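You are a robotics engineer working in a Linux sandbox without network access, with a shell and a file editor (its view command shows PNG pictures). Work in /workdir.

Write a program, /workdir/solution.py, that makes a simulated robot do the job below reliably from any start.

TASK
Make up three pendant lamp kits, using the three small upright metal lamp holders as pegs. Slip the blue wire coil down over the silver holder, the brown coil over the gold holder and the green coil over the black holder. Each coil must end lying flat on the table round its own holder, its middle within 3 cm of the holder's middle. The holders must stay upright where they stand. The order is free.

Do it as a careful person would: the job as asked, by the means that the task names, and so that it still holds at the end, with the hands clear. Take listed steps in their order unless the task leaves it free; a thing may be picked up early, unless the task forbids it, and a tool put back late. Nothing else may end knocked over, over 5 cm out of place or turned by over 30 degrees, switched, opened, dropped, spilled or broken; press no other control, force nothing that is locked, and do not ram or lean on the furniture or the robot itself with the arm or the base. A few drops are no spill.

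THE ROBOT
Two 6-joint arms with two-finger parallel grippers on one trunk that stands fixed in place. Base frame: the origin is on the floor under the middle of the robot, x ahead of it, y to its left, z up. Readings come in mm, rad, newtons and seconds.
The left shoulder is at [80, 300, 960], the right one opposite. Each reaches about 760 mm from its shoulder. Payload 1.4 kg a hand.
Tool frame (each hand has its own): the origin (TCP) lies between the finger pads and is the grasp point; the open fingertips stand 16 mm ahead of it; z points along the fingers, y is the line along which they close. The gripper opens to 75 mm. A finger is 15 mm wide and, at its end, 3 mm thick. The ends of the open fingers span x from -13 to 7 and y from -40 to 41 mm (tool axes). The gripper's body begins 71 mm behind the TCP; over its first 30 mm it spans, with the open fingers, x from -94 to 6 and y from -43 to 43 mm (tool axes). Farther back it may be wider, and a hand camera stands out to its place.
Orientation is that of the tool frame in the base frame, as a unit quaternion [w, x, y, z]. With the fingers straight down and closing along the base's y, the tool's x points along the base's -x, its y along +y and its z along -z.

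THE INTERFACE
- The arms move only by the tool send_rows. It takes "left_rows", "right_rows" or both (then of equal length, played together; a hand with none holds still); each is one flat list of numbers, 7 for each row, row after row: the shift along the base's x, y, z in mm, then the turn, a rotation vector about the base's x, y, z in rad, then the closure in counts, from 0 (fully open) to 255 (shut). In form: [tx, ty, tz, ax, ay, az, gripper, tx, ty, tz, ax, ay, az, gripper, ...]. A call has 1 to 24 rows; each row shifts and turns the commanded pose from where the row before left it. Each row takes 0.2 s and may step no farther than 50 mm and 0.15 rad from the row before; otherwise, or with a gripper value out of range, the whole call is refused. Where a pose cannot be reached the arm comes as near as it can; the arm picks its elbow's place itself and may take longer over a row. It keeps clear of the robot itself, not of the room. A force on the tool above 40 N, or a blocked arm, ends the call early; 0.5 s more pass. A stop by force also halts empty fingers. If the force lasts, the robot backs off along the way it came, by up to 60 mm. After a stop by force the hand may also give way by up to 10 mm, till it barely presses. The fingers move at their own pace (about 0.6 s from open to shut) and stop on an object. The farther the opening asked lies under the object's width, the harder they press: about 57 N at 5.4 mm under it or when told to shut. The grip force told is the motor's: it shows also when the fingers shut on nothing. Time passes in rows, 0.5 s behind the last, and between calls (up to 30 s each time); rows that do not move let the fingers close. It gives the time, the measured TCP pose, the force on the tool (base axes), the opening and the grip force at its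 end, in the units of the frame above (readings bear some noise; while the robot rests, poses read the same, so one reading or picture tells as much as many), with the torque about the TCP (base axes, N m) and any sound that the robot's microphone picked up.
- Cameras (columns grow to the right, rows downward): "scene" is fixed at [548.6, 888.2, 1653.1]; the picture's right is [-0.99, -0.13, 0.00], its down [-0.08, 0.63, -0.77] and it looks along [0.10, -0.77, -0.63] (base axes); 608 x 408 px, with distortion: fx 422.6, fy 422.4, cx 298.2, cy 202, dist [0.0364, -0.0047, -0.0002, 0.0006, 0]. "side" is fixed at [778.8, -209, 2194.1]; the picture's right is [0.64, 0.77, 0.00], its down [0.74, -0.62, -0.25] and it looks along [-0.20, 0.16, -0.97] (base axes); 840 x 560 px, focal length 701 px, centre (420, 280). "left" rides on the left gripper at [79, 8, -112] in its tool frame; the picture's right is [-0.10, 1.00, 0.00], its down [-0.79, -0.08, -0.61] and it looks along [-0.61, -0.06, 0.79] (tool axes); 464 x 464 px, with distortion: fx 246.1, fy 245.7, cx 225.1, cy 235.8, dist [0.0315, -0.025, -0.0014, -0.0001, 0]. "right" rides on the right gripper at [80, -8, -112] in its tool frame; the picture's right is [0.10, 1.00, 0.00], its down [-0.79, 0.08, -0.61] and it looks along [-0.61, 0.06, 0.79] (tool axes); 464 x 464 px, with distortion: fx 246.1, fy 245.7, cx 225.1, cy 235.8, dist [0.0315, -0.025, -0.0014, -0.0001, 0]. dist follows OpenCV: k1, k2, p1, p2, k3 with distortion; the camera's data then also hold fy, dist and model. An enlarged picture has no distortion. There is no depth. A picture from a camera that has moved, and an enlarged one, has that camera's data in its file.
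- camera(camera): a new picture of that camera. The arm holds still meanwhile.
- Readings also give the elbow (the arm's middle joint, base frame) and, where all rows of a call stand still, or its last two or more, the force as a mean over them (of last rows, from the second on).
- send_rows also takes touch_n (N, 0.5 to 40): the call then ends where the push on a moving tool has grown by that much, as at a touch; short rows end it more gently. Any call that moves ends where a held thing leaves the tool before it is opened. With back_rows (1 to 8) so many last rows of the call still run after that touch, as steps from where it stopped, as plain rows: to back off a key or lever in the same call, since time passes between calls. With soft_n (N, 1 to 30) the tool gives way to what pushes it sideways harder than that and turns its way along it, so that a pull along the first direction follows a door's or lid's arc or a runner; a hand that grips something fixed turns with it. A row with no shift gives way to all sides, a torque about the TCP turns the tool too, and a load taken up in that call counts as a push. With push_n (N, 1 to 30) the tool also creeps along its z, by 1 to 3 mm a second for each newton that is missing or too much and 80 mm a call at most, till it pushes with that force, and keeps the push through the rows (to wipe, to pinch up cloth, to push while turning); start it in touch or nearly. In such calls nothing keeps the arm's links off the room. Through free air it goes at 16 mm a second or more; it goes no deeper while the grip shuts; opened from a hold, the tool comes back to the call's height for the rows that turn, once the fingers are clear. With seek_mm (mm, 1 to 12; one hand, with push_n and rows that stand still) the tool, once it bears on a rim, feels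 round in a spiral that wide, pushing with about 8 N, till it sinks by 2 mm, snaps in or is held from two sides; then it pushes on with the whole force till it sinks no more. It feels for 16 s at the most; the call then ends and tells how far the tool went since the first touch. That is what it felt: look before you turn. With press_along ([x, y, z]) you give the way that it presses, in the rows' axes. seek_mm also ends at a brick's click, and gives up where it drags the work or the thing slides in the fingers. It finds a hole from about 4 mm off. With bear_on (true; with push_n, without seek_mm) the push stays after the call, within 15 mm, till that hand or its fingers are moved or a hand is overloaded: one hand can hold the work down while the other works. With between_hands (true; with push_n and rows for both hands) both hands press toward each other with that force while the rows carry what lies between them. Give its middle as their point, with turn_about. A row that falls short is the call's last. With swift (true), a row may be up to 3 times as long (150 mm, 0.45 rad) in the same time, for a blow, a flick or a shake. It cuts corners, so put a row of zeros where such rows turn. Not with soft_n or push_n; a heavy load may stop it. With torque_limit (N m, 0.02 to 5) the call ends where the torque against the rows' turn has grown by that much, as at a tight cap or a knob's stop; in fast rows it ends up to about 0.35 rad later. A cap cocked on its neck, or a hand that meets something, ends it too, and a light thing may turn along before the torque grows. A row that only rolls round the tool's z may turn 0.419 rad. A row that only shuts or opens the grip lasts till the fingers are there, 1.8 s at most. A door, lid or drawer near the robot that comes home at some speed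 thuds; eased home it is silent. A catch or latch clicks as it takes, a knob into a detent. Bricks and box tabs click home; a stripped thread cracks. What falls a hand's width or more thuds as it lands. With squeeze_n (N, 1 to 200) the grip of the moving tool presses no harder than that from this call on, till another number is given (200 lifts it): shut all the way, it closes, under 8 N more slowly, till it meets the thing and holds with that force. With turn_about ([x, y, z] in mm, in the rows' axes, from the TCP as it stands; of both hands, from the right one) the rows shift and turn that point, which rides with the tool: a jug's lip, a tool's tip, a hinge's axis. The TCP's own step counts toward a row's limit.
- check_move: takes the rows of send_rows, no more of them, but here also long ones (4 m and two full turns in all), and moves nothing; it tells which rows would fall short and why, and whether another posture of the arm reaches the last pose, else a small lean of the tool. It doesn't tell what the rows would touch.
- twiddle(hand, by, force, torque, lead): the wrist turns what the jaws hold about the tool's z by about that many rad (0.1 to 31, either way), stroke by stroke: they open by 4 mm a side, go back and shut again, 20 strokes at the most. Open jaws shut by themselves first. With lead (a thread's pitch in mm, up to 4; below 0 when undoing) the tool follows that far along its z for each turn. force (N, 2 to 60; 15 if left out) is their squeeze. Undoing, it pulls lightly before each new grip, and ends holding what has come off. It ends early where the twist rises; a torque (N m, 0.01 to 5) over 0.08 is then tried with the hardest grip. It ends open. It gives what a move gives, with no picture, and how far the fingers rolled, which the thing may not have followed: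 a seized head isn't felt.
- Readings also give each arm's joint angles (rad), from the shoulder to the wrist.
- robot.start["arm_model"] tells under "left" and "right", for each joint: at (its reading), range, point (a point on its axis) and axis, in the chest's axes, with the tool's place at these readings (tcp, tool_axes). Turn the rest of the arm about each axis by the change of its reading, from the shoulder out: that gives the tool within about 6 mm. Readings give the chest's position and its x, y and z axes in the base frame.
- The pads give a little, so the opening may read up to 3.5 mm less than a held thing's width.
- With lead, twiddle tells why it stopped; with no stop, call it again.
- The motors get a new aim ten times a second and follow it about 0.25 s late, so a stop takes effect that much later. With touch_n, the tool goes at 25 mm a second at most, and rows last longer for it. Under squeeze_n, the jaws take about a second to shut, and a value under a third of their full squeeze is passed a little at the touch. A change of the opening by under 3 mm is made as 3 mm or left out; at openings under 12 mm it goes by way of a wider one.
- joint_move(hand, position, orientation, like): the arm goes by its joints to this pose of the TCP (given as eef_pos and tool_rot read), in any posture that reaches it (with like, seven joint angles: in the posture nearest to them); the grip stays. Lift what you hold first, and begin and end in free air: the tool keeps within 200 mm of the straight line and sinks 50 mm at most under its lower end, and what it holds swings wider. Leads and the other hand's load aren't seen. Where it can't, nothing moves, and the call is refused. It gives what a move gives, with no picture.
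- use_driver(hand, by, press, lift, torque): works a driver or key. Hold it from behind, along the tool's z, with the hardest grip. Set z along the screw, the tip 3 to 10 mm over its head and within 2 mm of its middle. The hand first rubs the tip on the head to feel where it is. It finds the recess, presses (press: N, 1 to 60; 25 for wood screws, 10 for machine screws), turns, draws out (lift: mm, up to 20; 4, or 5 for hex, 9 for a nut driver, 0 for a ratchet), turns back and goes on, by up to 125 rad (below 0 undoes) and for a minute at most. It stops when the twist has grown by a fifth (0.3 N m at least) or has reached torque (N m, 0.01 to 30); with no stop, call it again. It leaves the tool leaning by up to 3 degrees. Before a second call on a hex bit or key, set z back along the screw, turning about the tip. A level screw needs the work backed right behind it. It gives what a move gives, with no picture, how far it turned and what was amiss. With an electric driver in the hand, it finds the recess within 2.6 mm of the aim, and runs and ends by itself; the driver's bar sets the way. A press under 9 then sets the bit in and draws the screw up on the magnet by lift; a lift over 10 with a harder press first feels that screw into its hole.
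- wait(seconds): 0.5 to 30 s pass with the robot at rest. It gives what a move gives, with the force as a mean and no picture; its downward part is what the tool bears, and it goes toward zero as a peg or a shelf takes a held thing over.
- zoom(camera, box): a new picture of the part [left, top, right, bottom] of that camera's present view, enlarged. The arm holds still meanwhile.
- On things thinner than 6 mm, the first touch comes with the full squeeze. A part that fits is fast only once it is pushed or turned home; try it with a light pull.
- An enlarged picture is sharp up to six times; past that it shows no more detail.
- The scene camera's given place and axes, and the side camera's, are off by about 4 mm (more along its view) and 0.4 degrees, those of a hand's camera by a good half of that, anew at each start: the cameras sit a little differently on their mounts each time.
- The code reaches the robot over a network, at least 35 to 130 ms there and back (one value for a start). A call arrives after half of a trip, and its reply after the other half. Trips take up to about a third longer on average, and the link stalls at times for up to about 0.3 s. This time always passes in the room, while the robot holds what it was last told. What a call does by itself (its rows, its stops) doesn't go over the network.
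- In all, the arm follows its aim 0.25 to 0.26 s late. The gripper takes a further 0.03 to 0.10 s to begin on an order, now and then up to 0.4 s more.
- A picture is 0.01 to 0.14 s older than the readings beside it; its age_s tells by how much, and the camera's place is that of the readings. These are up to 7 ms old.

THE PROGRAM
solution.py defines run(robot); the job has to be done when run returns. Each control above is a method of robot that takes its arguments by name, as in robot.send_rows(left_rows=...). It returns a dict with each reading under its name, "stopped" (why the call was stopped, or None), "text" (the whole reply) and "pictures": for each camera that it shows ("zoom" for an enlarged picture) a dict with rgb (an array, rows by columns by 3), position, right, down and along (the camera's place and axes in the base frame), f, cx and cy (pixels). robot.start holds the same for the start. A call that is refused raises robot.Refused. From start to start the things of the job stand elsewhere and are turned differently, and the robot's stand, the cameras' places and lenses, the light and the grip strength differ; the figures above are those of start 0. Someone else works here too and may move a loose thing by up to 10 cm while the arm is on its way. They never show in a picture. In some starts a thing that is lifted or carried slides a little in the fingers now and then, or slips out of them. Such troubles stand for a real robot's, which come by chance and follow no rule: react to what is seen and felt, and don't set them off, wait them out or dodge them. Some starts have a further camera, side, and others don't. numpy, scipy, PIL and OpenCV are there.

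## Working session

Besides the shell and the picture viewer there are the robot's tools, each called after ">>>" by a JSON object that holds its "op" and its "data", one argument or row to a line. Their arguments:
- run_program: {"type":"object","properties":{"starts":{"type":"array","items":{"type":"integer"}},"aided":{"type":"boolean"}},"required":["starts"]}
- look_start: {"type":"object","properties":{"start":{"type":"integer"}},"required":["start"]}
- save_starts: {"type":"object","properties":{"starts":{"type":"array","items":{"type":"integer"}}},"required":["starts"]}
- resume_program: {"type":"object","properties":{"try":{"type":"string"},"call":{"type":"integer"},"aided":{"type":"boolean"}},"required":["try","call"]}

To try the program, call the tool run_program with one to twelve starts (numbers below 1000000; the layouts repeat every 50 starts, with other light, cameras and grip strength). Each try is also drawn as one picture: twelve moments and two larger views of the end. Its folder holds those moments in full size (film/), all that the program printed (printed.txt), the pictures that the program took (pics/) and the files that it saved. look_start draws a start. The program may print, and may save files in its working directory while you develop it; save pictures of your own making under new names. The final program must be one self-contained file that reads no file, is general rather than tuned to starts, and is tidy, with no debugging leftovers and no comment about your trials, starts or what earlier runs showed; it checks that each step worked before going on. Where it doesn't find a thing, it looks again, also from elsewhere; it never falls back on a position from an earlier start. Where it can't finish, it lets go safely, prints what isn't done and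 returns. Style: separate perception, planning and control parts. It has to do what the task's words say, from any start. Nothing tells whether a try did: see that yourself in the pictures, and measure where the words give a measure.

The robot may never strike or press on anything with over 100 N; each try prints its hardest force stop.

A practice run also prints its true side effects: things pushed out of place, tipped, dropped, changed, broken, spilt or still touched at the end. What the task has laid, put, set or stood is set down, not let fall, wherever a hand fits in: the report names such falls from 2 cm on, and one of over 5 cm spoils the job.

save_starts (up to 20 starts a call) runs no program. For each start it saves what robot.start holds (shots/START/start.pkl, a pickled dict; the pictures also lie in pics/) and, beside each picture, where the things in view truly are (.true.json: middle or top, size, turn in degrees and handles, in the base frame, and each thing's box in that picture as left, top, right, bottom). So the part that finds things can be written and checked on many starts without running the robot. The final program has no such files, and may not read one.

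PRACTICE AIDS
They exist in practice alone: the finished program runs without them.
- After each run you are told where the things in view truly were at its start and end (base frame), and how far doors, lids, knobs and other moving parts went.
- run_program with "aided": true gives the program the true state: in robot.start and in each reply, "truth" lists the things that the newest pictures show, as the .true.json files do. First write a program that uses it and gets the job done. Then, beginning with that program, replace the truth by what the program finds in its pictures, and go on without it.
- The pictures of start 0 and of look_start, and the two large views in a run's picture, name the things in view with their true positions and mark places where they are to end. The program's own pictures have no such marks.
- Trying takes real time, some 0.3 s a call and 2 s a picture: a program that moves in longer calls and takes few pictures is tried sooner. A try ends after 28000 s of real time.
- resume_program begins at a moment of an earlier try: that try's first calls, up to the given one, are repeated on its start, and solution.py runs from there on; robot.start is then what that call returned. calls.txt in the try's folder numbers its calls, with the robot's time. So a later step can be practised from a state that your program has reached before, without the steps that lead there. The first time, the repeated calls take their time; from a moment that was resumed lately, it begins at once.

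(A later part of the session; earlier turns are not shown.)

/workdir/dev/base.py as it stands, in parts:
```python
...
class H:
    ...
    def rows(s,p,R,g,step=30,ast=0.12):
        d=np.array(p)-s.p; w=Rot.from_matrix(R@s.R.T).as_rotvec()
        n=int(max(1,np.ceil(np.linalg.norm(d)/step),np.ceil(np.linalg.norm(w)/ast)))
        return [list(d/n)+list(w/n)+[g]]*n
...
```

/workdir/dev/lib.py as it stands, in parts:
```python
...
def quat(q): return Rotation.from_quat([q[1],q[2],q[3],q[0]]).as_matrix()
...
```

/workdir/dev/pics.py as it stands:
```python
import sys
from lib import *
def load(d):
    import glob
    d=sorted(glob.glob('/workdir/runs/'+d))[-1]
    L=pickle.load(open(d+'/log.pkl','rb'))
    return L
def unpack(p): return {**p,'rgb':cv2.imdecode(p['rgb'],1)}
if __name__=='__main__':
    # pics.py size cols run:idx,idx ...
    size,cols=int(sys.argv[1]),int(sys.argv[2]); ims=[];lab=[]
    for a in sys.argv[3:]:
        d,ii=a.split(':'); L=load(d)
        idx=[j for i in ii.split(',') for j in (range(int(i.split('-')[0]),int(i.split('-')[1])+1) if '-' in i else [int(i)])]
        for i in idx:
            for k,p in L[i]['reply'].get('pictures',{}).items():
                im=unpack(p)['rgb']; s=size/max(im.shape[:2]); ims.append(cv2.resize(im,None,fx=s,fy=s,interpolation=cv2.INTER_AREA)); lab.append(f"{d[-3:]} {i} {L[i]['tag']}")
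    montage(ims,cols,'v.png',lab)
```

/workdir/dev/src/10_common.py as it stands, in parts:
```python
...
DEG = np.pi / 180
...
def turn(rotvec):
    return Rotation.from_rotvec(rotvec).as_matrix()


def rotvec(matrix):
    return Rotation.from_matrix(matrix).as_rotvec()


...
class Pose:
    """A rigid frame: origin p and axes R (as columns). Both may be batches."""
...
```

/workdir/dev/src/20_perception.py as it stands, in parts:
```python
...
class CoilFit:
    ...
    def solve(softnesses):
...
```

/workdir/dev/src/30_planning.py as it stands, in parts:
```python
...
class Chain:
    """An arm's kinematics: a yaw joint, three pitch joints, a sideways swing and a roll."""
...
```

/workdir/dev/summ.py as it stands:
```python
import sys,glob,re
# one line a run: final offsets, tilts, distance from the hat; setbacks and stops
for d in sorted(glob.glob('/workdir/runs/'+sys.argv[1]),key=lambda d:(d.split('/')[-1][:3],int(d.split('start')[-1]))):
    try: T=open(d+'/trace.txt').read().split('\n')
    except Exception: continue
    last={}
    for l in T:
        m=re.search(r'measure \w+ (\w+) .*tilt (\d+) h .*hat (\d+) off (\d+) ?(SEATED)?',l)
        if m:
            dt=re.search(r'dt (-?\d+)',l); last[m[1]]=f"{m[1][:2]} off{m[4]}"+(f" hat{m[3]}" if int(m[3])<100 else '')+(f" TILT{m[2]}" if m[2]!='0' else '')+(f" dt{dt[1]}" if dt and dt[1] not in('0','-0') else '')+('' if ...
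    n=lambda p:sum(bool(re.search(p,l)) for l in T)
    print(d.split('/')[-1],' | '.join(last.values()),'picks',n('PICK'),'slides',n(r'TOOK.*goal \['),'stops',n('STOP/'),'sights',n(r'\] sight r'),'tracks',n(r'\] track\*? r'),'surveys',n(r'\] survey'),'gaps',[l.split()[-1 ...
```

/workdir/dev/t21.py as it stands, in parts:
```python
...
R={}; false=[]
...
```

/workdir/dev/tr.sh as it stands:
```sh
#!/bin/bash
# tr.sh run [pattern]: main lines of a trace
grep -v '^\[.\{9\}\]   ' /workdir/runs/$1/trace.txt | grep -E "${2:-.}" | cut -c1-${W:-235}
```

```bash
cd /workdir/dev; python3 summ.py '011*'; W=220 ./tr.sh 011_start58 | grep -v 'measure.*\(blue\|green\)' | head -90
```

```text
011_start51 bl off7 | br off6 | gr off26 hat98 picks 7 slides 0 stops 4 sights 7 tracks 14 surveys 1 gaps ['22.8', '25.7', '22.1', '22.1', '22.1', '22.1', '22.1']  cpu 94
011_start54 bl off14 | br off13 | gr off12 picks 4 slides 0 stops 0 sights 4 tracks 22 surveys 1 gaps ['22.1', '22.1', '22.1', '22.1']  cpu 68
011_start57 bl off19 | br off17 | gr off20 hat76 picks 6 slides 3 stops 0 sights 8 tracks 20 surveys 1 gaps ['22.0', '22.0', '22.0', '34.0', '31.5', '32.0']  cpu 95
011_start58 bl off9 | br off371 NOT | gr off20 picks 9 slides 4 stops 11 sights 10 tracks 46 surveys 1 gaps ['21.9', '21.9', '21.9', '21.9', '21.9', '32.7', '33.2', '33.5', '30.5']  cpu 157
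011_start61 bl off14 | br off7 | gr off21 picks 3 slides 0 stops 0 sights 4 tracks 14 surveys 1 gaps ['22.0', '22.0', '22.0']  cpu 52
011_start62 bl off13 | br off14 | gr off8 picks 3 slides 0 stops 0 sights 3 tracks 17 surveys 1 gaps ['22.9', '22.0', '22.0']  cpu 51
011_start63 bl off11 | br off16 | gr off27 hat69 picks 5 slides 0 stops 3 sights 6 tracks 16 surveys 1 gaps ['21.9', '22.1', '21.9', '21.9', '21.9']  cpu 72
011_start64 bl off6 | br off9 | gr off2 picks 3 slides 0 stops 0 sights 3 tracks 16 surveys 1 gaps ['22.0', '22.0', '22.0']  cpu 52
[  7   7.6] survey scene 6 {'green': array([ 469.9, -249. ]), 'brown': array([540.7, -28.2]), 'blue': array([538.8, 206.4])} {'green': array([ 707.5, -253.5]), 'brown': array([778.5, -44.5]), 'blue': array([713., 239.])}
[ 10   7.6] measure scene brown ['coil', 'holder'] ring [540.8 -28.1 894.5] tilt 0 h 0 err [-2.2 -2.1 -0.5] dt 0 holder [778.5 -44.5] tie 0 hat 403 off 238 
[ 10   7.6] PICK green right cost 0.5 heading -15 side -1 lean 8 cant 0 goal None
[ 14  19.2] sight ring [ 502.6 -335.5  894.5] tilt 0 h 0 err [-4.4 -7.5 -0.5] dt 0 holder [ 707.5 -253. ] RELERR [-1.9 -0.5] tie 52 shift [0. 0. 0.] skew [0. 0. 0.]
[ 18  28.7] sight ring [ 503.  -334.5  894.5] tilt 0 h 0 err [-4.  -6.5 -0.5] dt 0 holder [ 707.5 -253. ] RELERR [-1.5  0.5] tie 54 shift [-1.3 -5.8 -2.1] skew [-0.2  4.   0. ]
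[ 25  38.9] TOOK green right cost 0.6 heading 30 side 1 lean 8 cant 0 goal None gap 21.9
[ 28  40.7] track ring [ 497.9 -330.6  920.2] tilt 1 h 25 err [-4.1  2.4  5.2] dt 1 holder [ 708.  -253.5] RELERR [-2.1  9.9] shift [-4.7  1.3  5.4] skew [-1.   4.3 -0. ] grip [16.1  9.1 19.6] -0.02 gap 21.9 sl 98
[ 33  47.2] track ring [ 649.7 -261.3  963. ] tilt 32 h 31 err [-6.3 10.7 12. ] dt 0 holder [ 707.5 -253. ] RELERR [-3.8 17.7] shift [-7.1  5.3  3. ] skew [-1.5  4.7 -0.3] grip [16.   8.9 19.7] -0.03 gap 21.9 sl 92
[ 33  47.2] hook heading 4 tilt 32 depth 72 aside 0
[ 37  50.6] track ring [ 693.  -252.   957.7] tilt 32 h 26 err [-6.  11.  12.7] dt -0 holder [ 707.5 -253. ] RELERR [-3.5 18. ] shift [-6.7  5.4  2.1] skew [-1.6  4.5 -0.4] grip [16.6  8.6 18.5] -0.02 gap 21.9 sl 53
[ 41  55.1] track* ring [ 702.7 -268.3  936.2] tilt 34 h 2 err [-2.3 -5.3  2.2] dt 0 holder [ 706.5 -253. ] RELERR [1.2 1.7] shift [-3.2 -9.9 -6.8] skew [-1.8  4.  -0.6] grip [16.2  8.5 18.7] -0.02 gap 21.9 sl 66
[ 47  61.3] track ring [ 689.3 -244.1  966.7] tilt 32 h 35 err [-5.7  5.9  9.7] dt 1 holder [ 706.5 -253. ] RELERR [-2.2 12.9] shift [-6.1 -0.2 -2.4] skew [-1.8  4.5 -0.5] grip [16.5  8.5 18.2] -0.02 gap 21.9 sl 53
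[ 51  64.5] track ring [ 690.6 -249.8  962.3] tilt 32 h 30 err [-5.4  8.2 10.3] dt 0 holder [ 706.5 -253. ] RELERR [-1.9 15.2] shift [-7.9  5.4  0.4] skew [-1.3  4.6 -0.2] grip [15.7  8.9 19.7] -0.02 gap 21.9 sl 56
[ 55  69.0] track* ring [ 698.2 -266.3  935.6] tilt 34 h 2 err [-2.8 -5.3  1.6] dt 1 holder [ 707.  -253.5] RELERR [0.2 2.2] shift [ -3.3 -10.1  -7. ] skew [-1.7  4.1 -0.5] grip [16.   8.6 18.8] -0.02 gap 21.9 sl 68
[ 61  75.1] track ring [ 690.6 -243.9  961.5] tilt 31 h 31 err [-5.4  6.1  9.5] dt 0 holder [ 707.  -253.5] RELERR [-2.4 13.6] shift [-6.8  0.5 -3. ] skew [-1.8  4.7 -0.5] grip [16.2  8.5 18.4] -0.02 gap 21.9 sl 53
[ 65  78.1] track ring [ 691.7 -248.   962.5] tilt 32 h 31 err [-6.3 10.  12.5] dt -0 holder [ 707.  -253.5] RELERR [-3.3 17.5] shift [-7.9  7.  -0.1] skew [-1.4  4.6 -0.2] grip [16.2  8.5 18.7] -0.02 gap 21.9 sl 56
[ 69  82.7] track* ring [ 696.6 -271.9  935.2] tilt 33 h 2 err [-2.4 -5.9  1.2] dt 0 holder [ 707.5 -253. ] RELERR [0.1 1.1] shift [-2.9 -9.5 -7.4] skew [-2.   4.1 -0.7] grip [16.4  8.8 18.2] -0.02 gap 21.9 sl 69
[ 70  86.0] HOOKED False room 9
[ 73  87.9] track ring [ 651.  -251.6  966.4] tilt 32 h 35 err [-5.   4.4  7.4] dt 1 holder [ 708. -254.] RELERR [-3.  12.4] shift [-5.1 -2.2 -4.5] skew [-2.1  4.3 -0.8] grip [16.6  8.5 17.5] -0.02 gap 21.9 sl 91
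[ 73  87.9] hook heading 4 tilt 32 depth 72 aside 0
[ 79  92.9] track ring [ 692.2 -250.   959.2] tilt 32 h 28 err [-5.8  7.   9.2] dt 1 holder [ 707.  -254.5] RELERR [-2.8 15.5] shift [-7.1  3.1 -2.3] skew [-1.5  4.5 -0.4] grip [16.3  8.5 18.1] -0.02 gap 21.9 sl 56
[ 83  97.4] track* ring [ 698.5 -265.2  936.2] tilt 34 h 2 err [-2.5 -5.2  1.2] dt 0 holder [ 707.  -253.5] RELERR [0.5 2.3] shift [-3.1 -8.2 -7.3] skew [-1.7  3.9 -0.6] grip [16.   8.6 18.1] -0.01 gap 21.9 sl 71
[ 89 103.7] track ring [ 690.  -247.1  960.6] tilt 31 h 30 err [-5.   5.9  8.6] dt 0 holder [ 707.  -253.5] RELERR [-2.  13.4] shift [-6.5 -1.  -3. ] skew [-1.7  4.6 -0.5] grip [16.3  8.7 18.5] -0.02 gap 21.9 sl 55
[ 93 106.5] track ring [ 692.  -249.1  964.7] tilt 32 h 33 err [-6.   7.9 10.7] dt -0 holder [ 707.  -253.5] RELERR [-3.  15.4] shift [-7.3  5.2 -0.3] skew [-1.5  4.7 -0.4] grip [16.2  8.7 18.5] -0.02 gap 21.9 sl 56
[ 97 111.3] track* ring [ 699.7 -267.3  936.1] tilt 34 h 2 err [-2.3 -5.3  1.1] dt 0 holder [ 707.  -254.5] RELERR [0.7 3.2] shift [-2.9 -8.7 -7.8] skew [-1.9  4.  -0.7] grip [16.2  8.7 18.1] -0.02 gap 21.9 sl 70
[102 116.7] track ring [ 692.9 -248.3  962.3] tilt 32 h 31 err [-5.1  4.7  8.3] dt 1 holder [ 707.  -254.5] RELERR [-2.1 13.2] shift [-7.4 -1.8 -3.4] skew [-1.5  4.8 -0.4] grip [15.7  9.  19.5] -0.02 gap 21.9 sl 54
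[106 121.2] track* ring [ 696.6 -259.9  935.1] tilt 33 h 2 err [-2.4 -5.9  1.1] dt -0 holder [ 707.  -253.5] RELERR [0.6 1.6] shift [-3.7 -8.5 -8.3] skew [-1.7  4.2 -0.6] grip [16.   8.8 18.6] -0.02 gap 21.9 sl 67
[106 121.2] HOOKED True room 18
[113 136.4] measure scene brown ['coil', 'holder'] ring [540.9 -28.2 894.5] tilt 0 h 0 err [-2.1 -2.2 -0.5] dt 0 holder [778.5 -44. ] RELERR [-1.6  3.8] tie 0 hat 403 off 238 
[113 136.4] PICK blue left cost 0.8 heading 18 side 1 lean 16 cant 0 goal None
[117 145.0] sight ring [538.8 207.2 894.5] tilt 0 h 0 err [-1.2 -1.8 -0.5] dt 0 holder [713. 239.] RELERR [-1.2  1.2] tie 0 shift [-2.1 -3.9 -0.6] skew [ 1.7 -1.   0. ]
[126 156.0] TOOK blue left cost 0.8 heading 18 side 1 lean 16 cant 0 goal None gap 21.9
[129 157.7] track ring [536.2 206.9 918. ] tilt 0 h 23 err [-1.8  0.9  3. ] dt -1 holder [713. 239.] RELERR [-1.8  3.9] shift [-2.  -3.7  0.9] skew [ 2.  -1.9  0. ] grip [14.2  3.  16.1] -0.0 gap 21.9 sl 62
[133 163.3] track ring [655.5 237.1 967.9] tilt 31 h 37 err [-2.5  3.1  8.9] dt -0 holder [713. 239.] RELERR [-2.5  6.1] shift [-6.5 -1.8  7.4] skew [ 1.4  0.2 -0.4] grip [13.7  3.7 21.9] -0.01 gap 21.9 sl 74
[133 163.3] hook heading 3 tilt 32 depth 72 aside 0
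[138 167.2] track ring [698.2 241.3 961.5] tilt 31 h 31 err [-3.8  5.3 11.5] dt -1 holder [713. 238.] RELERR [-3.8  9.3] shift [-7.9  0.2 10.5] skew [ 1.8  0.6 -0.2] grip [13.6  3.5 21.7] -0.01 gap 21.9 sl 40
[142 171.2] track* ring [710.  231.6 936.6] tilt 34 h 2 err [-1.  -2.4  2.6] dt 0 holder [713.  238.5] RELERR [-1.   1.1] shift [-4.8 -5.6  1.4] skew [ 1.3 -0.6 -0.4] grip [12.2  3.8 21.5] 0.0 gap 21.9 sl 55
[148 177.5] track ring [695.5 242.  964.7] tilt 31 h 33 err [-3.5  4.   8.7] dt -1 holder [713.  238.5] RELERR [-3.5  7.5] shift [-7.3 -2.3  7.1] skew [ 1.4  0.4 -0.4] grip [13.5  3.4 21.4] -0.0 gap 21.9 sl 41
[152 181.9] track* ring [699.2 235.1 934.3] tilt 32 h 2 err [-0.8 -2.9  1.3] dt 0 holder [713.  238.5] RELERR [-0.8  0.6] shift [-4.2 -6.1  0.9] skew [ 1.3 -0.1 -0.5] grip [13.   3.5 21.5] -0.0 gap 21.9 sl 54
[152 181.9] HOOKED True room 17
[159 196.7] measure scene brown ['coil', 'holder'] ring [540.8 -28.2 894.5] tilt 0 h 0 err [-2.2 -2.2 -0.5] dt 0 holder [778.5 -44. ] RELERR [-1.7  3.8] tie 0 hat 403 off 238 
[159 196.7] PICK brown right cost 4.1 heading -22 side -1 lean 32 cant 0 goal None
[163 205.6] sight ring [540.8 -28.2 894.5] tilt 0 h 0 err [-2.2 -2.2 -0.5] dt 0 holder [778.5 -44. ] RELERR [-1.7  3.8] tie 0 shift [ 0.7 -7.5 -7.9] skew [-3.4  2.7  0. ]
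[170 215.6] TOOK brown right cost 4.1 heading -22 side -1 lean 32 cant 0 goal None gap 21.9
[171 217.8] STOP/SOUND stopped in row 7 (right hand): the held thing left the tool; the commanded pose is now the measured one []
[171 217.8] lift SETBACK stopped in row 7 (right hand): the held thing left the tool; the comma
[171 217.8] deliver SETBACK stopped in row 7 (right hand): the held thing left the tool; the comma
[177 224.8] measure scene brown ['coil', 'holder'] ring [545.8 -27.4 894.5] tilt 0 h 0 err [-2.2 -2.4 -0.5] dt 0 holder [778. -44.] RELERR [-1.2  3.6] tie 178 hat 401 off 233 
[177 224.8] PICK brown right cost 4.2 heading -25 side -1 lean 32 cant 0 goal None
[181 233.9] sight ring [545.8 -27.3 894.5] tilt 0 h 0 err [-2.2 -2.3 -0.5] dt 0 holder [778. -44.] RELERR [-1.2  3.7] tie 0 shift [ 0.4 -7.2 -8.2] skew [-3.3  2.6  0. ]
[188 244.0] TOOK brown right cost 4.2 heading -25 side -1 lean 32 cant 0 goal None gap 21.9
[191 245.9] track ring [543.6 -17.1 925.5] tilt 1 h 30 err [-3.4  5.9  8.5] dt 1 holder [778.5 -44.5] RELERR [-2.9 12.4] shift [  2.8  -8.  -10.5] skew [-2.4  2.5  0. ] grip [22.9 -4.5 10.6] -0.0 gap 21.9 sl 56
[196 254.2] track ring [704.5 -26.5 985.3] tilt 50 h 38 err [-5.5  9.5 12.3] dt 0 holder [778.5 -44.5] RELERR [-5. 16.] shift [-1.9 11.9 -6.1] skew [-2.8  4.3 -0.6] grip [16.5  2.8 16.8] 0.0 gap 21.9 sl 65
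[196 254.2] hook heading -4 tilt 48 depth 72 aside 0
[199 256.9] track ring [746.  -38.4 978.8] tilt 48 h 33 err [-8.  15.6 16.8] dt -1 holder [778.5 -44.5] RELERR [-7.5 22.1] shift [-4.3 17.5 -2.5] skew [-2.3  4.8 -0. ] grip [16.8  3.1 16.4] 0.0 gap 21.9 sl 31
[203 261.3] track* ring [756.6 -59.8 950.4] tilt 51 h 3 err [-1.4 -3.8  1.4] dt 0 holder [778.5 -44.5] RELERR [-0.9  2.7] shift [  2.7  -0.9 -14. ] skew [-2.8  4.  -0.7] grip [16.6  3.5 16.1] 0.01 gap 21.9 sl 41
[204 265.6] STOP/SOUND stopped in row 10 (right hand): the arm was blocked; the commanded pose is now the measured one []
[204 265.6] lift SETBACK stopped in row 10 (right hand): the arm was blocked; the commanded pos
[204 265.6] hook_on SETBACK stopped in row 10 (right hand): the arm was blocked; the commanded pos
[206 269.4] STOP/SOUND stopped in row 1 (right hand): the arm was blocked; the commanded pose is now the measured one []
[206 269.4] lift SETBACK stopped in row 1 (right hand): the arm was blocked; the commanded pose
[206 269.4] deliver SETBACK stopped in row 1 (right hand): the arm was blocked; the commanded pose
[212 277.3] track ring [522.2 -43.8 977.4] tilt 44 h 35 err [-2.8  7.2  8.4] dt 0 holder [778.  -44.5] RELERR [-1.8 13.7] shift [ 1.1  5.1 -8.3] skew [-3.1  3.6 -0.9] grip [16.2  3.  16.5] 0.01 gap 21.9 sl 212
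[222 298.2] measure scene brown ['coil', 'holder'] ring [558.7 -57.8 894.5] tilt 0 h 0 err [-2.3 -2.8 -0.5] dt 0 holder [778.  -44.5] RELERR [-1.3  3.7] tie 14 hat 369 off 220 
[222 298.2] PICK brown right cost 4.1 heading 82 side 1 lean 32 cant 0 goal None
[226 307.9] sight ring [559.  -57.9 894.5] tilt 0 h 0 err [-2.  -2.9 -0.5] dt 0 holder [778.  -44.5] RELERR [-1.   3.6] tie 16 shift [ 3.6 -7.2 -7.7] skew [-2.   2.5  0. ]
[234 319.7] TOOK brown right cost 4.1 heading 82 side 1 lean 32 cant 0 goal None gap 21.9
[238 322.5] track ring [558.7 -52.3 925.2] tilt 1 h 29 err [-3.3  6.7  9.2] dt 1 holder [778. -44.] RELERR [-2.3 12.7] shift [ 3.2  3.8 -0.2] skew [-2.7  2.  -0. ] grip [18.3 -1.1 17. ] 0.01 gap 21.9 sl 54
[244 332.1] track ring [717.2 -87.6 975.4] tilt 48 h 29 err [-6.8 10.4 12.4] dt -1 holder [778.  -44.5] RELERR [-5.8 16.9] shift [ 3.2  3.8 -0.2] skew [-2.7  2.  -0. ] grip [22.4 -2.2 20. ] 0.01 gap 21.9 sl 70
[244 332.1] hook heading 36 tilt 48 depth 72 aside 0
[250 338.1] track ring [754.5 -65.5 972.3] tilt 48 h 27 err [-6.5 11.5 13.3] dt -0 holder [778.  -43.5] RELERR [-5.5 17. ] shift [ 3.2  3.8 -0.2] skew [-2.7  2.  -0. ] grip [22.7  0.4 17.9] 0.02 gap 21.9 sl 28
[254 343.5] track* ring [762.  -76.3 949.1] tilt 50 h 2 err [-2.  -2.3  2.1] dt -0 holder [778.5 -43.5] RELERR [-1.5  3.2] shift [ 3.2  3.8 -0.2] skew [-2.7  2.  -0. ] grip [31.2 15.7 19.9] 0.01 gap 21.9 sl 37
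[255 348.8] STOP/SOUND stopped in row 9 (right hand): the arm was blocked; the commanded pose is now the measured one []
[255 348.8] lift SETBACK stopped in row 9 (right hand): the arm was blocked; the commanded pose
[255 348.8] hook_on SETBACK stopped in row 9 (right hand): the arm was blocked; the commanded pose
[259 352.2] track ring [756.  -68.  971.6] tilt 45 h 28 err [-4.   6.   8.6] dt 0 holder [778.5 -44. ] RELERR [-3.5 12. ] shift [ 3.2  3.8 -0.2] skew [-2.7  2.  -0. ] grip [27.6  5.1 20.8] 0.01 gap 21.9 sl 24
[263 357.2] track ring [708.5 -70.5 990.9] tilt 53 h 42 err [-10.5  23.5  19.9] dt -0 holder [778. -44.] RELERR [-9.5 29.5] shift [-2.1 16.7  1.7] skew [-3.4  2.3 -0.6] grip [17.6 -0.6 18.2] 0.0 gap 21.9 sl 85
[263 357.2] hook heading 36 tilt 48 depth 72 aside 0
[269 362.3] track ring [753.2 -66.4 975.2] tilt 48 h 30 err [-9.8 20.6 19.2] dt -0 holder [778.  -43.5] RELERR [-8.8 26.1] shift [-2.1 16.7  1.7] skew [-3.4  2.3 -0.6] grip [17.6  1.4 15.1] 0.0 gap 21.9 sl 31
[273 368.0] track* ring [767.1 -89.7 949.5] tilt 50 h 2 err [-1.9 -3.7  1.5] dt -1 holder [778.5 -44.5] RELERR [-1.4  2.8] shift [-2.1 16.7  1.7] skew [-3.4  2.3 -0.6] grip [34.1 28.5 19.5] -0.0 gap 21.9 sl 38
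[276 376.4] STOP/SOUND stopped in row 3 (right hand): the arm was blocked; the commanded pose is now the measured one []
[276 376.4] hook_on SETBACK stopped in row 3 (right hand): the arm was blocked; the commanded pose
[281 380.5] track ring [747.5 -65.2 969.6] tilt 44 h 27 err [-2.5 -3.2  1.6] dt 0 holder [778. -44.] RELERR [-1.5  2.8] shift [-2.1 16.7  1.7] skew [-3.4  2.3 -0.6] grip [37.4 25.4 23.1] -0.0 gap 21.9 sl 22
[284 384.4] track ring [717.5 -96.7 975.1] tilt 52 h 27 err [  0.5 -10.7  -3.9] dt -0 holder [778.  -44.5] RELERR [ 1.5 -4.2] shift [-2.1 16.7  1.7] skew [-3.4  2.3 -0.6] grip [43.6 34.3 23.9] -0.0 gap 21.9 sl 80
[284 384.4] hook heading 44 tilt 52 depth 72 aside 0
[290 390.7] track ring [752.3 -72.2 974.8] tilt 53 h 26 err [  2.3 -15.2  -7.2] dt -0 holder [778. -44.] RELERR [ 3.3 -9.2] shift [-2.1 16.7  1.7] skew [-3.4  2.3 -0.6] grip [49.2 36.5 24.7] -0.01 gap 21.9 sl 42
[291 395.7] STOP/SOUND stopped in row 5 (right hand): the arm was blocked; the commanded pose is now the measured one []
[291 395.7] lower SETBACK stopped in row 5 (right hand): the arm was blocked; the commanded pose
[291 395.7] hook_on SETBACK stopped in row 5 (right hand): the arm was blocked; the commanded pose
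[292 398.6] STOP/SOUND stopped in row 9 (right hand): the arm was blocked; the commanded pose is now the measured one []
```

View /workdir/runs/011_start58/film.png

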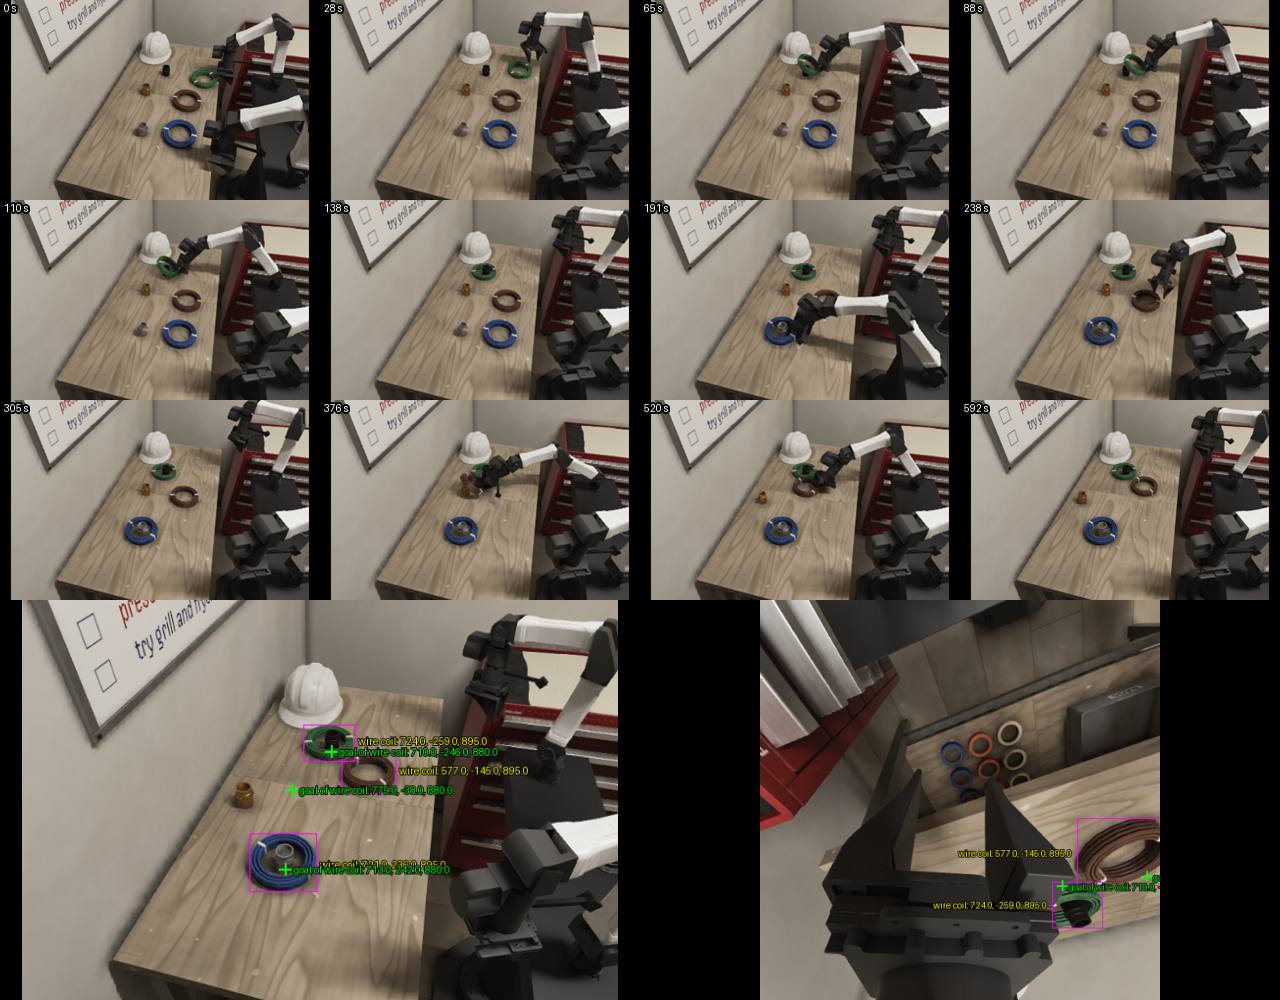

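```bash
cd /workdir/dev; cat calls.py; python3 calls.py 011_start58 196 207; sed -n '/^\[196/,/^\[207/p' ../runs/011_start58/trace.txt | cut -c1-200; python3 pics.py 400 4 011_start58:198,199,202,203,253,254,272,273
```

```text
from pics import *
import sys
L=load(sys.argv[1]); a,b=int(sys.argv[2]),int(sys.argv[3])
for i,e in enumerate(L[a:b+1],a):
    if e['call'] not in('send_rows',): continue
    n=[k for k in e['kw']][0].split('_')[0]; r=e['reply']; rows=np.array(e['kw'][n+'_rows']).reshape(-1,7); h=e['state']['hands'][n]
    ch=Chain(L[0]['reply'],n)
    print(i,e['tag'],len(rows),'d',rows[:,:3].sum(0).round(0),'g',rows[-1,6],'pos',np.round(r[n+'_eef_pos']),'cmd-read',(h['cmd'][0]-r[n+'_eef_pos']).round(0),'slack %.0f'%ch.solve(Pose(*h['cmd']))[1],'F',np.round(r[n+'_wrist_force']),'gap',r[n+'_finger_gap'],r['stopped'] or '')
197 hook_on 4 d [ 44. -17.  -6.] g 255.0 pos [708. -49. 937.] cmd-read [18.  4. 52.] slack 31 F [-14.  -5.  -6.] gap 21.9 
200 lower 6 d [  4.  -5. -34.] g 255.0 pos [715. -52. 920.] cmd-read [15.  2. 35.] slack 38 F [-5. -1.  2.] gap 21.9 
201 lower 4 d [-14.  -5. -54.] g 255.0 pos [715. -52. 918.] cmd-read [  2.  -4. -16.] slack 41 F [-9. -3.  4.] gap 21.9 
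204 lift 10 d [ 13.   8. 115.] g 255.0 pos [708. -52. 920.] cmd-read [21.  5. 98.] slack 32 F [-2. -1.  0.] gap 21.9 stopped in row 10 (right hand): the arm was blocked; the commanded pose is now the measured one
205 lift 9 d [16.  5. 96.] g 255.0 pos [718. -48. 958.] cmd-read [ 7.  1. 58.] slack 28 F [ 7.  3. -7.] gap 21.9 
206 lift 1 d [ -6.  -3. -13.] g 255.0 pos [702. -54. 920.] cmd-read [17.  4. 83.] slack 29 F [-5. -2.  1.] gap 21.9 stopped in row 1 (right hand): the arm was blocked; the commanded pose is now the measured one
207 put_down 24 d [-206.   22.   75.] g 255.0 pos [495. -34. 966.] cmd-read [ 1.  2. 29.] slack 204 F [ 9.  6. -5.] gap 21.9 
[196 254.2]       fit [199] sup 0.92 mis 11 [-3.3 19.8  3.2] 1.9
[196 254.2]       holder 608 gold 0.72 [0. 0.]
[196 254.2] track ring [704.5 -26.5 985.3] tilt 50 h 38 err [-5.5  9.5 12.3] dt 0 holder [778.5 -44.5] RELERR [-5. 16.] shift [-1.9 11.9 -6.1] skew [-2.8  4.3 -0.6] grip [16.5  2.8 16.8] 0.0 gap 21.9 
[196 254.2] hook heading -4 tilt 48 depth 72 aside 0
[197 256.9]     hook_on 4 off [ 0.9 -1.5  1.5] lag [-0.  -0.4  0.9 -1.2 -0.5 -0.2] trim [-0.2  1.4  0.5 -0.5 -0.1 -0.6]
[198 256.9]       fit [217] sup 0.62 mis 11 [-0.4 -0.3 -0. ] 0.1
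[198 256.9]       fit [217] sup 0.62 mis 11 [-9.9 -6.9  7.7] 0.1
[198 256.9]       fit [217] sup 0.62 mis 12 [-19.3 -13.4  15.4] 0.1
[199 256.9]       fit [195] sup 0.83 mis 8 [-1.8  5.5  3.1] 0.9
[199 256.9]       holder 608 None
[199 256.9] track ring [746.  -38.4 978.8] tilt 48 h 33 err [-8.  15.6 16.8] dt -1 holder [778.5 -44.5] RELERR [-7.5 22.1] shift [-4.3 17.5 -2.5] skew [-2.3  4.8 -0. ] grip [16.8  3.1 16.4] 0.0 gap 21
[200 260.0]     lower 6 off [ 4.8  1.  18.4] lag [-0.  -1.  -0.1 -1.6 -0.1 -0.3] trim [-0.2  1.4  0.5 -0.5 -0.1 -0.6]
[201 261.3]     lower 4 off [ 4.3  1.5 15.6] lag [-0.  -0.8 -0.1 -1.6 -0.  -0.3] trim [-0.2  1.4  0.5 -0.5 -0.1 -0.6]
[202 261.3]       fit [214] sup 0.67 mis 11 [-0.1 -0.4  0.3] 0.1
[202 261.3]       fit [214] sup 0.67 mis 11 [-9.8 -7.2  7.6] 0.1
[202 261.3]       fit [214] sup 0.67 mis 12 [-19.4 -14.   14.9] 0.1
[203 261.3]       fit [243] sup 0.83 mis 11 [  6.2 -18.3   1.2] 1.2
[203 261.3]       holder 608 None
[203 261.3] track* ring [756.6 -59.8 950.4] tilt 51 h 3 err [-1.4 -3.8  1.4] dt 0 holder [778.5 -44.5] RELERR [-0.9  2.7] shift [  2.7  -0.9 -14. ] skew [-2.8  4.  -0.7] grip [16.6  3.5 16.1] 0.01 gap
[204 265.6] STOP/SOUND stopped in row 10 (right hand): the arm was blocked; the commanded pose is now the measured one []
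[204 265.6] lift SETBACK stopped in row 10 (right hand): the arm was blocked; the commanded pos
[204 265.6] hook_on SETBACK stopped in row 10 (right hand): the arm was blocked; the commanded pos
[205 267.9]     lift 6 off [ 9.6  3.9 14.5] lag [-0.   0.6 -1.4 -2.8  0.1 -0.6] trim [0. 0. 0. 0. 0. 0.]
[206 269.4] STOP/SOUND stopped in row 1 (right hand): the arm was blocked; the commanded pose is now the measured one []
[206 269.4] lift SETBACK stopped in row 1 (right hand): the arm was blocked; the commanded pose
[206 269.4] deliver SETBACK stopped in row 1 (right hand): the arm was blocked; the commanded pose
[207 274.8]     put_down 19 off [17.9  7.6 22.4] lag [-0.3  0.9 -2.7 -2.6 -0.2 -2.2] trim [0. 0. 0. 0. 0. 0.]
```

View /workdir/dev/v.png

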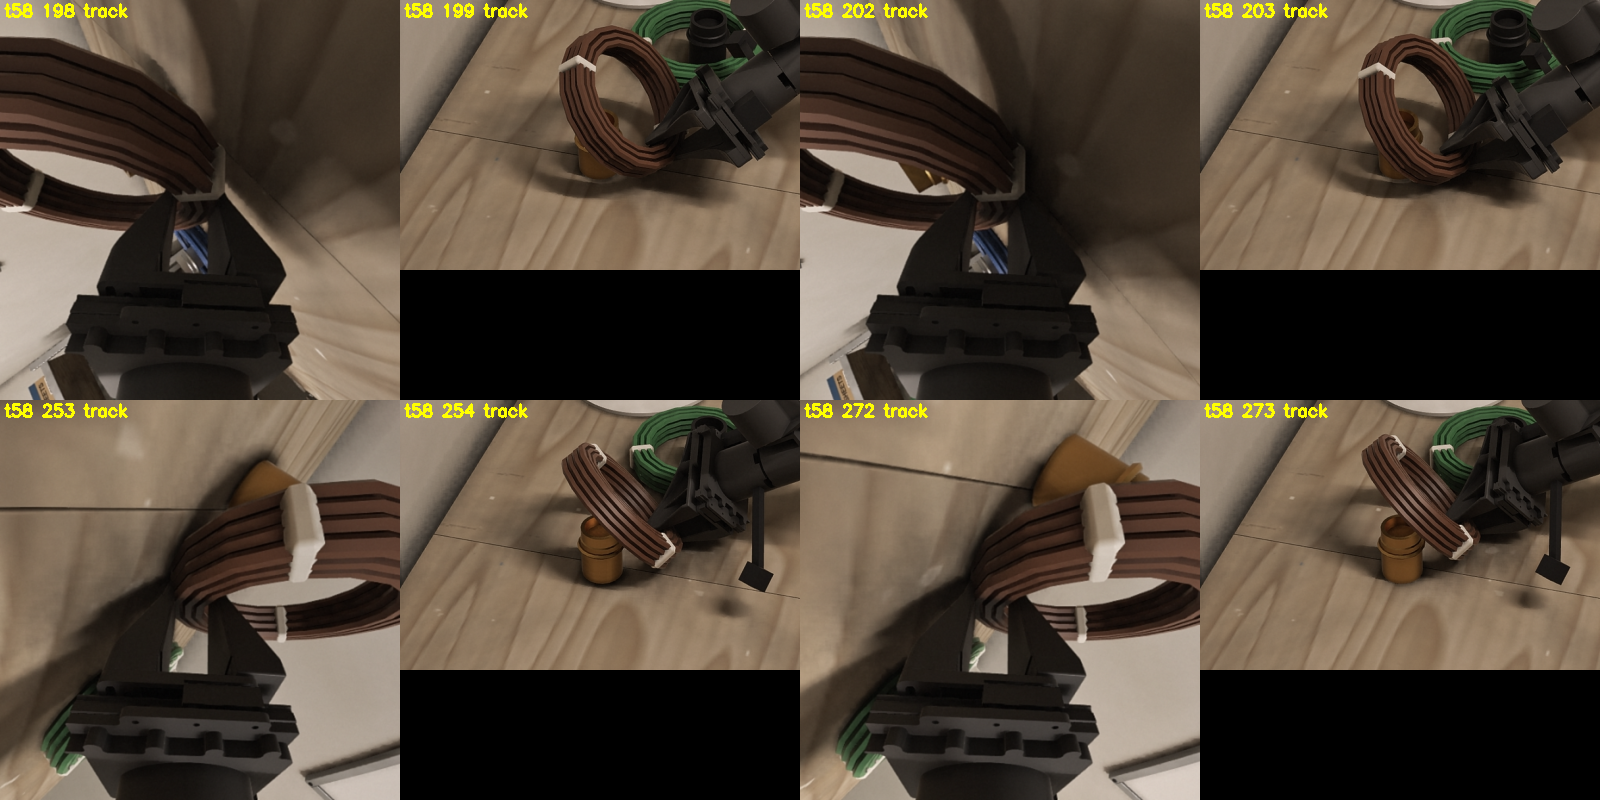

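```bash
cd /workdir/dev; cat > t25.py <<'E'
from pics import *
import glob
# lead of the command over the reading, at the end of unstopped calls; and all stops
for d in sys.argv[1:]:
  for dd in sorted(glob.glob('../runs/'+d)):
    L=load(dd.split('/')[-1]); leads=[]; out=[]
    cmd={n:Pose(np.array(L[0]['reply'][n+'_eef_pos']),quat(L[0]['reply'][n+'_tool_rot'])) for n in('left','right')}; last=dict(cmd)
    for i,e in enumerate(L):
        if e['call']!='send_rows': continue
        n=[k for k in e['kw']][0].split('_')[0]; r=e['reply']; rows=np.array(e['kw'][n+'_rows']).reshape(-1,7)
        read=Pose(np.array(r[n+'_eef_pos']),quat(r[n+'_tool_rot'])); ps=[cmd[n]]
        for row in rows: ps.append(Pose(ps[-1].p+row[:3],turn(row[3:6])@ps[-1].R))
        if r['stopped']:
            k=int(r['stopped'].split('row ')[1].split()[0])
            if 'blocked' in r['stopped']: out.append(f"   {i} {e['tag']} row {k}/{len(rows)} cmd-start {ps[0].p-last[n].p} cmdk-start {ps[k].p-last[n].p} {np.linalg.norm(rotvec(ps[k].R@last[n].R.T))/DEG:.0f}deg moved {read.p-last[n].p} dz {np.round(rows[:,2])}")
            cmd[n]=read
        else:
            cmd[n]=ps[-1]; leads.append((np.linalg.norm(cmd[n].p-read.p),np.linalg.norm(rotvec(cmd[n].R@read.R.T))/DEG,i))
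        last[n]=read
    print(dd[-11:],' '.join(f'{a:.0f}/{b:.0f}@{i}' for a,b,i in sorted(leads)[::-1][:4])); [print(o) for o in out]
E
python3 t25.py '00[789]*' '01*' 2>&1 | cut -c1-230; python3 - <<'E'
import sys; sys.path.insert(0,'/workdir/dev')
from pics import *
L=load('011_start58'); print(L[204]['reply']['text']); print(L[206]['reply']['text'])
E
```

```text
/007_start1 56/10@112 52/10@113 51/8@108 50/9@114
007_start10 47/8@104 45/8@63 45/8@62 43/7@67
007_start13 53/9@140 53/9@141 52/9@139 49/8@145
007_start19 44/8@61 44/8@60 43/7@65 41/7@66
/007_start2 71/11@114 70/11@115 65/10@113 65/10@119
/007_start3 51/9@25 50/9@26 49/8@30 46/8@31
/007_start5 44/8@113 44/8@118 43/8@114 42/8@77
/007_start6 55/9@122 53/9@123 50/9@79 48/8@127
/007_start8 67/10@116 58/10@109 58/10@110 55/9@115
   117 hook_on row 1/1 cmd-start [15.52  4.8  65.47] cmdk-start [14.76  4.34 76.17] 11deg moved [ -9.7  -2.3 -15.7] dz [11.]
008_start18 66/11@115 63/11@117 61/11@116 61/10@121
/008_start2 60/10@216 59/10@47 58/9@215 57/10@207
009_start13 54/9@89 53/9@88 52/9@97 52/8@96
009_start19 65/11@121 63/11@120 63/11@122 62/10@126
/009_start2 64/11@167 57/10@171 56/10@172 53/9@173
/009_start3 52/9@144 51/8@149 50/9@145 49/8@109
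/009_start6 51/9@75 51/8@79 51/9@74 50/8@80
/009_start8 56/9@137 55/10@131 54/9@141 53/9@90
010_start55 58/10@42 57/9@43 54/10@44 51/9@45
010_start56 73/11@137 73/11@136 71/11@89 69/10@88
010_start57 73/11@186 73/10@185 71/11@97 70/10@93
   98 hook_on row 1/1 cmd-start [18.95 -3.72 68.46] cmdk-start [19.46 -3.9  71.21] 11deg moved [-14.6   4.6 -22.3] dz [3.]
   105 hook_on row 1/1 cmd-start [ 1.78 -3.34 44.05] cmdk-start [ 0.8  -3.6  46.75] 5deg moved [-12.5   5.  -19.8] dz [3.]
   132 hook_on row 1/1 cmd-start [ 8.15 -3.01 53.26] cmdk-start [ 9.1  -4.25 58.5 ] 7deg moved [-11.5   3.6 -17.4] dz [5.]
010_start59 55/9@77 55/9@42 55/9@78 52/9@34
010_start60 69/10@120 67/10@167 66/10@121 65/10@168
010_start63 85/11@148 83/11@147 81/11@122 79/11@123
011_start51 61/11@128 59/10@196 56/9@195 49/9@199
011_start54 65/11@139 64/11@138 63/10@74 60/9@75
011_start57 70/10@72 67/10@73 67/10@86 67/10@87
011_start58 67/10@144 63/9@143 61/10@43 61/7@316
   204 lift row 10/10 cmd-start [  1.95  -3.65 -15.53] cmdk-start [15.11  4.52 99.92] 11deg moved [-6.1 -0.6  2.2] dz [10. 10. 14. 14. 10. 10. 15. 15.  9.  9.]
   206 lift row 1/1 cmd-start [ 6.74  1.   57.97] cmdk-start [ 0.55 -1.54 45.47] 4deg moved [-16.4  -5.9 -38. ] dz [-13.]
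   255 lift row 9/9 cmd-start [-44.32   9.11 -38.8 ] cmdk-start [-25.76  11.6   64.38] 17deg moved [-9.  -4.1  1.4] dz [11. 13. 13. 10. 10. 14. 14.  9.  9.]
   276 hook_on row 3/3 cmd-start [-0.01  0.16 49.36] cmdk-start [-14.83  26.84  48.11] 3deg moved [-27.1  20.2 -28.2] dz [ 3. -2. -2.]
   291 lower row 5/5 cmd-start [ 3.56 -1.   29.05] cmdk-start [4.81 3.14 3.65] 4deg moved [ -6.3  -0.7 -36.1] dz [-3. -6. -6. -6. -6.]
   292 lift row 9/9 cmd-start [0. 0. 0.] cmdk-start [16.85  5.28 96.43] 11deg moved [-5.8 -3.6  1.8] dz [ 6. 13. 13. 10. 10. 14. 14.  9.  9.]
   293 put_down row 15/15 cmd-start [0. 0. 0.] cmdk-start [-47.04 -53.26  95.16] 11deg moved [-60.6 -57.4  25.1] dz [13. 13. 13. 13. 13. 13. 12. 12. -1. -1. -1. -1. -1. -1. -1.]
011_start61 75/11@114 74/11@115 62/10@116 61/10@102
011_start62 68/10@115 68/11@116 62/10@101 59/10@102
011_start63 73/10@99 67/10@101 66/10@100 54/9@83
011_start64 73/11@42 72/11@41 68/10@83 67/10@86
time: 265.6
left_eef_pos: [248.5, 389.2, 1006.8]
left_tool_rot: [-0.003, -0.217, 0.976, -0.011]
left_wrist_force: [0.7, 0.0, -0.2]
left_ft_torque: [-0.01, -0.01, -0.02]
left_finger_gap: 46.7
left_grasp_force: 0.0
left_joint angles: [-0.456, -0.061, 0.0, 1.78, 1.433, 1.55, -0.016]
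left_elbow: [63.0, 302.1, 1223.9]
right_eef_pos: [708.5, -52.3, 919.8]
right_tool_rot: [-0.485, 0.666, -0.553, 0.127]
right_wrist_force: [-2.4, -1.1, 0.2]
right_ft_torque: [-0.05, 0.43, 0.02]
right_finger_gap: 21.9
right_grasp_force: 56.0
right_joint angles: [0.372, 1.0, 0.0, 0.997, 0.11, 1.354, -1.258]
right_elbow: [285.1, -211.9, 1103.0]
right joints allow a turn about the tool's z of: [3.316, -0.698]
chest position: [-0.2, 0.0, 959.9]
chest axes: [[1.0, 0.0, 0.0002], [0.0, 1.0, 0.0], [-0.0002, 0.0, 1.0]]
stops so far: 1
stopped in row 10 (right hand): the arm was blocked; the commanded pose is now the measured one
time: 269.4
left_eef_pos: [248.6, 389.2, 1006.8]
left_tool_rot: [-0.003, -0.217, 0.976, -0.011]
left_wrist_force: [-0.1, -0.4, -0.5]
left_ft_torque: [0.03, -0.01, 0.0]
left_finger_gap: 46.7
left_grasp_force: 0.0
left_joint angles: [-0.456, -0.061, 0.0, 1.78, 1.433, 1.55, -0.016]
left_elbow: [63.0, 302.1, 1223.9]
right_eef_pos: [701.7, -54.3, 919.6]
right_tool_rot: [-0.459, 0.674, -0.569, 0.108]
right_wrist_force: [-4.6, -2.2, 0.9]
right_ft_torque: [-0.02, 0.41, -0.01]
right_finger_gap: 21.9
right_grasp_force: 55.8
right_joint angles: [0.372, 1.005, 0.0, 0.929, 0.243, 1.351, -1.251]
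right_elbow: [286.0, -212.1, 1100.9]
right joints allow a turn about the tool's z of: [1.396, -0.698]
chest position: [-0.2, 0.0, 959.9]
chest axes: [[1.0, 0.0, 0.0001], [0.0, 1.0, 0.0], [-0.0001, 0.0, 1.0]]
stops so far: 2
stopped in row 1 (right hand): the arm was blocked; the commanded pose is now the measured one
```

```bash
cd /workdir/dev; cat > t26.py <<'E'
from pics import *
import glob
rowsout=[]
for d in sys.argv[1:]:
  for dd in sorted(glob.glob('../runs/'+d)):
    L=load(dd.split('/')[-1]); ch={n:Chain(L[0]['reply'],n) for n in('left','right')}
    cmd={n:Pose(np.array(L[0]['reply'][n+'_eef_pos']),quat(L[0]['reply'][n+'_tool_rot'])) for n in('left','right')}; last=dict(cmd); t=0
    for i,e in enumerate(L):
        if e['call']!='send_rows': continue
        n=[k for k in e['kw']][0].split('_')[0]; r=e['reply']; rows=np.array(e['kw'][n+'_rows']).reshape(-1,7)
        read=Pose(np.array(r[n+'_eef_pos']),quat(r[n+'_tool_rot'])); ps=[cmd[n]]
        for row in rows: ps.append(Pose(ps[-1].p+row[:3],turn(row[3:6])@ps[-1].R))
        A=lambda p:ch[n].solve(p)[0]/DEG
        rowsout.append(dict(run=dd[-11:],i=i,tag=e['tag'],n=len(rows),stop=r['stopped'],c0=ps[0],c1=ps[-1],r0=last[n],r1=read,a_c0=A(ps[0]),a_c1=A(ps[-1]),a_r0=A(last[n]),a_r1=A(read),sl=ch[n].solve(ps[-1])[1],F=r[n+'_wrist_force'],T=r[n+'_ft_torque'],gap=r[n+'_finger_gap'],t=r['time'],lo=ch[n].lowest/DEG,hi=ch[n].highest/DEG))
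        cmd[n]=read if r['stopped'] else ps[-1]; last[n]=read
pickle.dump([{k:((v.p,v.R) if isinstance(v,Pose) else v) for k,v in x.items()} for x in rowsout],open('/tmp/calls.pkl','wb'))
E
python3 t26.py '00[56789]*' '01*'; python3 - <<'E'
import pickle,numpy as np
np.set_printoptions(precision=1,suppress=True,linewidth=220)
X=pickle.load(open('/tmp/calls.pkl','rb')); print(len(X),X[0]['lo'],X[0]['hi'])
f=lambda x:f"{x['run']} {x['i']} {x['tag']} n{x['n']} sl {x['sl']:.0f} cmd {x['a_c1']} lead(before) {x['a_c1']-x['a_r0']} lead(after) {x['a_c1']-x['a_r1']} dcmd {np.linalg.norm(x['c1'][0]-x['c0'][0]):.0f} lead {np.linalg.norm(x['c1'][0]-x['r1'][0]):.0f}"
for x in X:
    if x['stop'] and 'blocked' in x['stop']: print(f(x))
print()
ok=[x for x in X if not x['stop']]
for j in range(6):
    x=max(ok,key=lambda x:abs(x['a_c1']-x['a_r1'])[j]); print(j,f(x))
print()
for x in sorted(ok,key=lambda x:x['sl'])[:8]: print(f(x))
E
```

```text
Traceback (most recent call last):
  File "/workdir/dev/t26.py", line 6, in <module>
    L=load(dd.split('/')[-1]); ch={n:Chain(L[0]['reply'],n) for n in('left','right')}
                                           ~~~~^^^^^^^^^
TypeError: tuple indices must be integers or slices, not str
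Traceback (most recent call last):
  File "<stdin>", line 3, in <module>
FileNotFoundError: [Errno 2] No such file or directory: '/tmp/calls.pkl'
```

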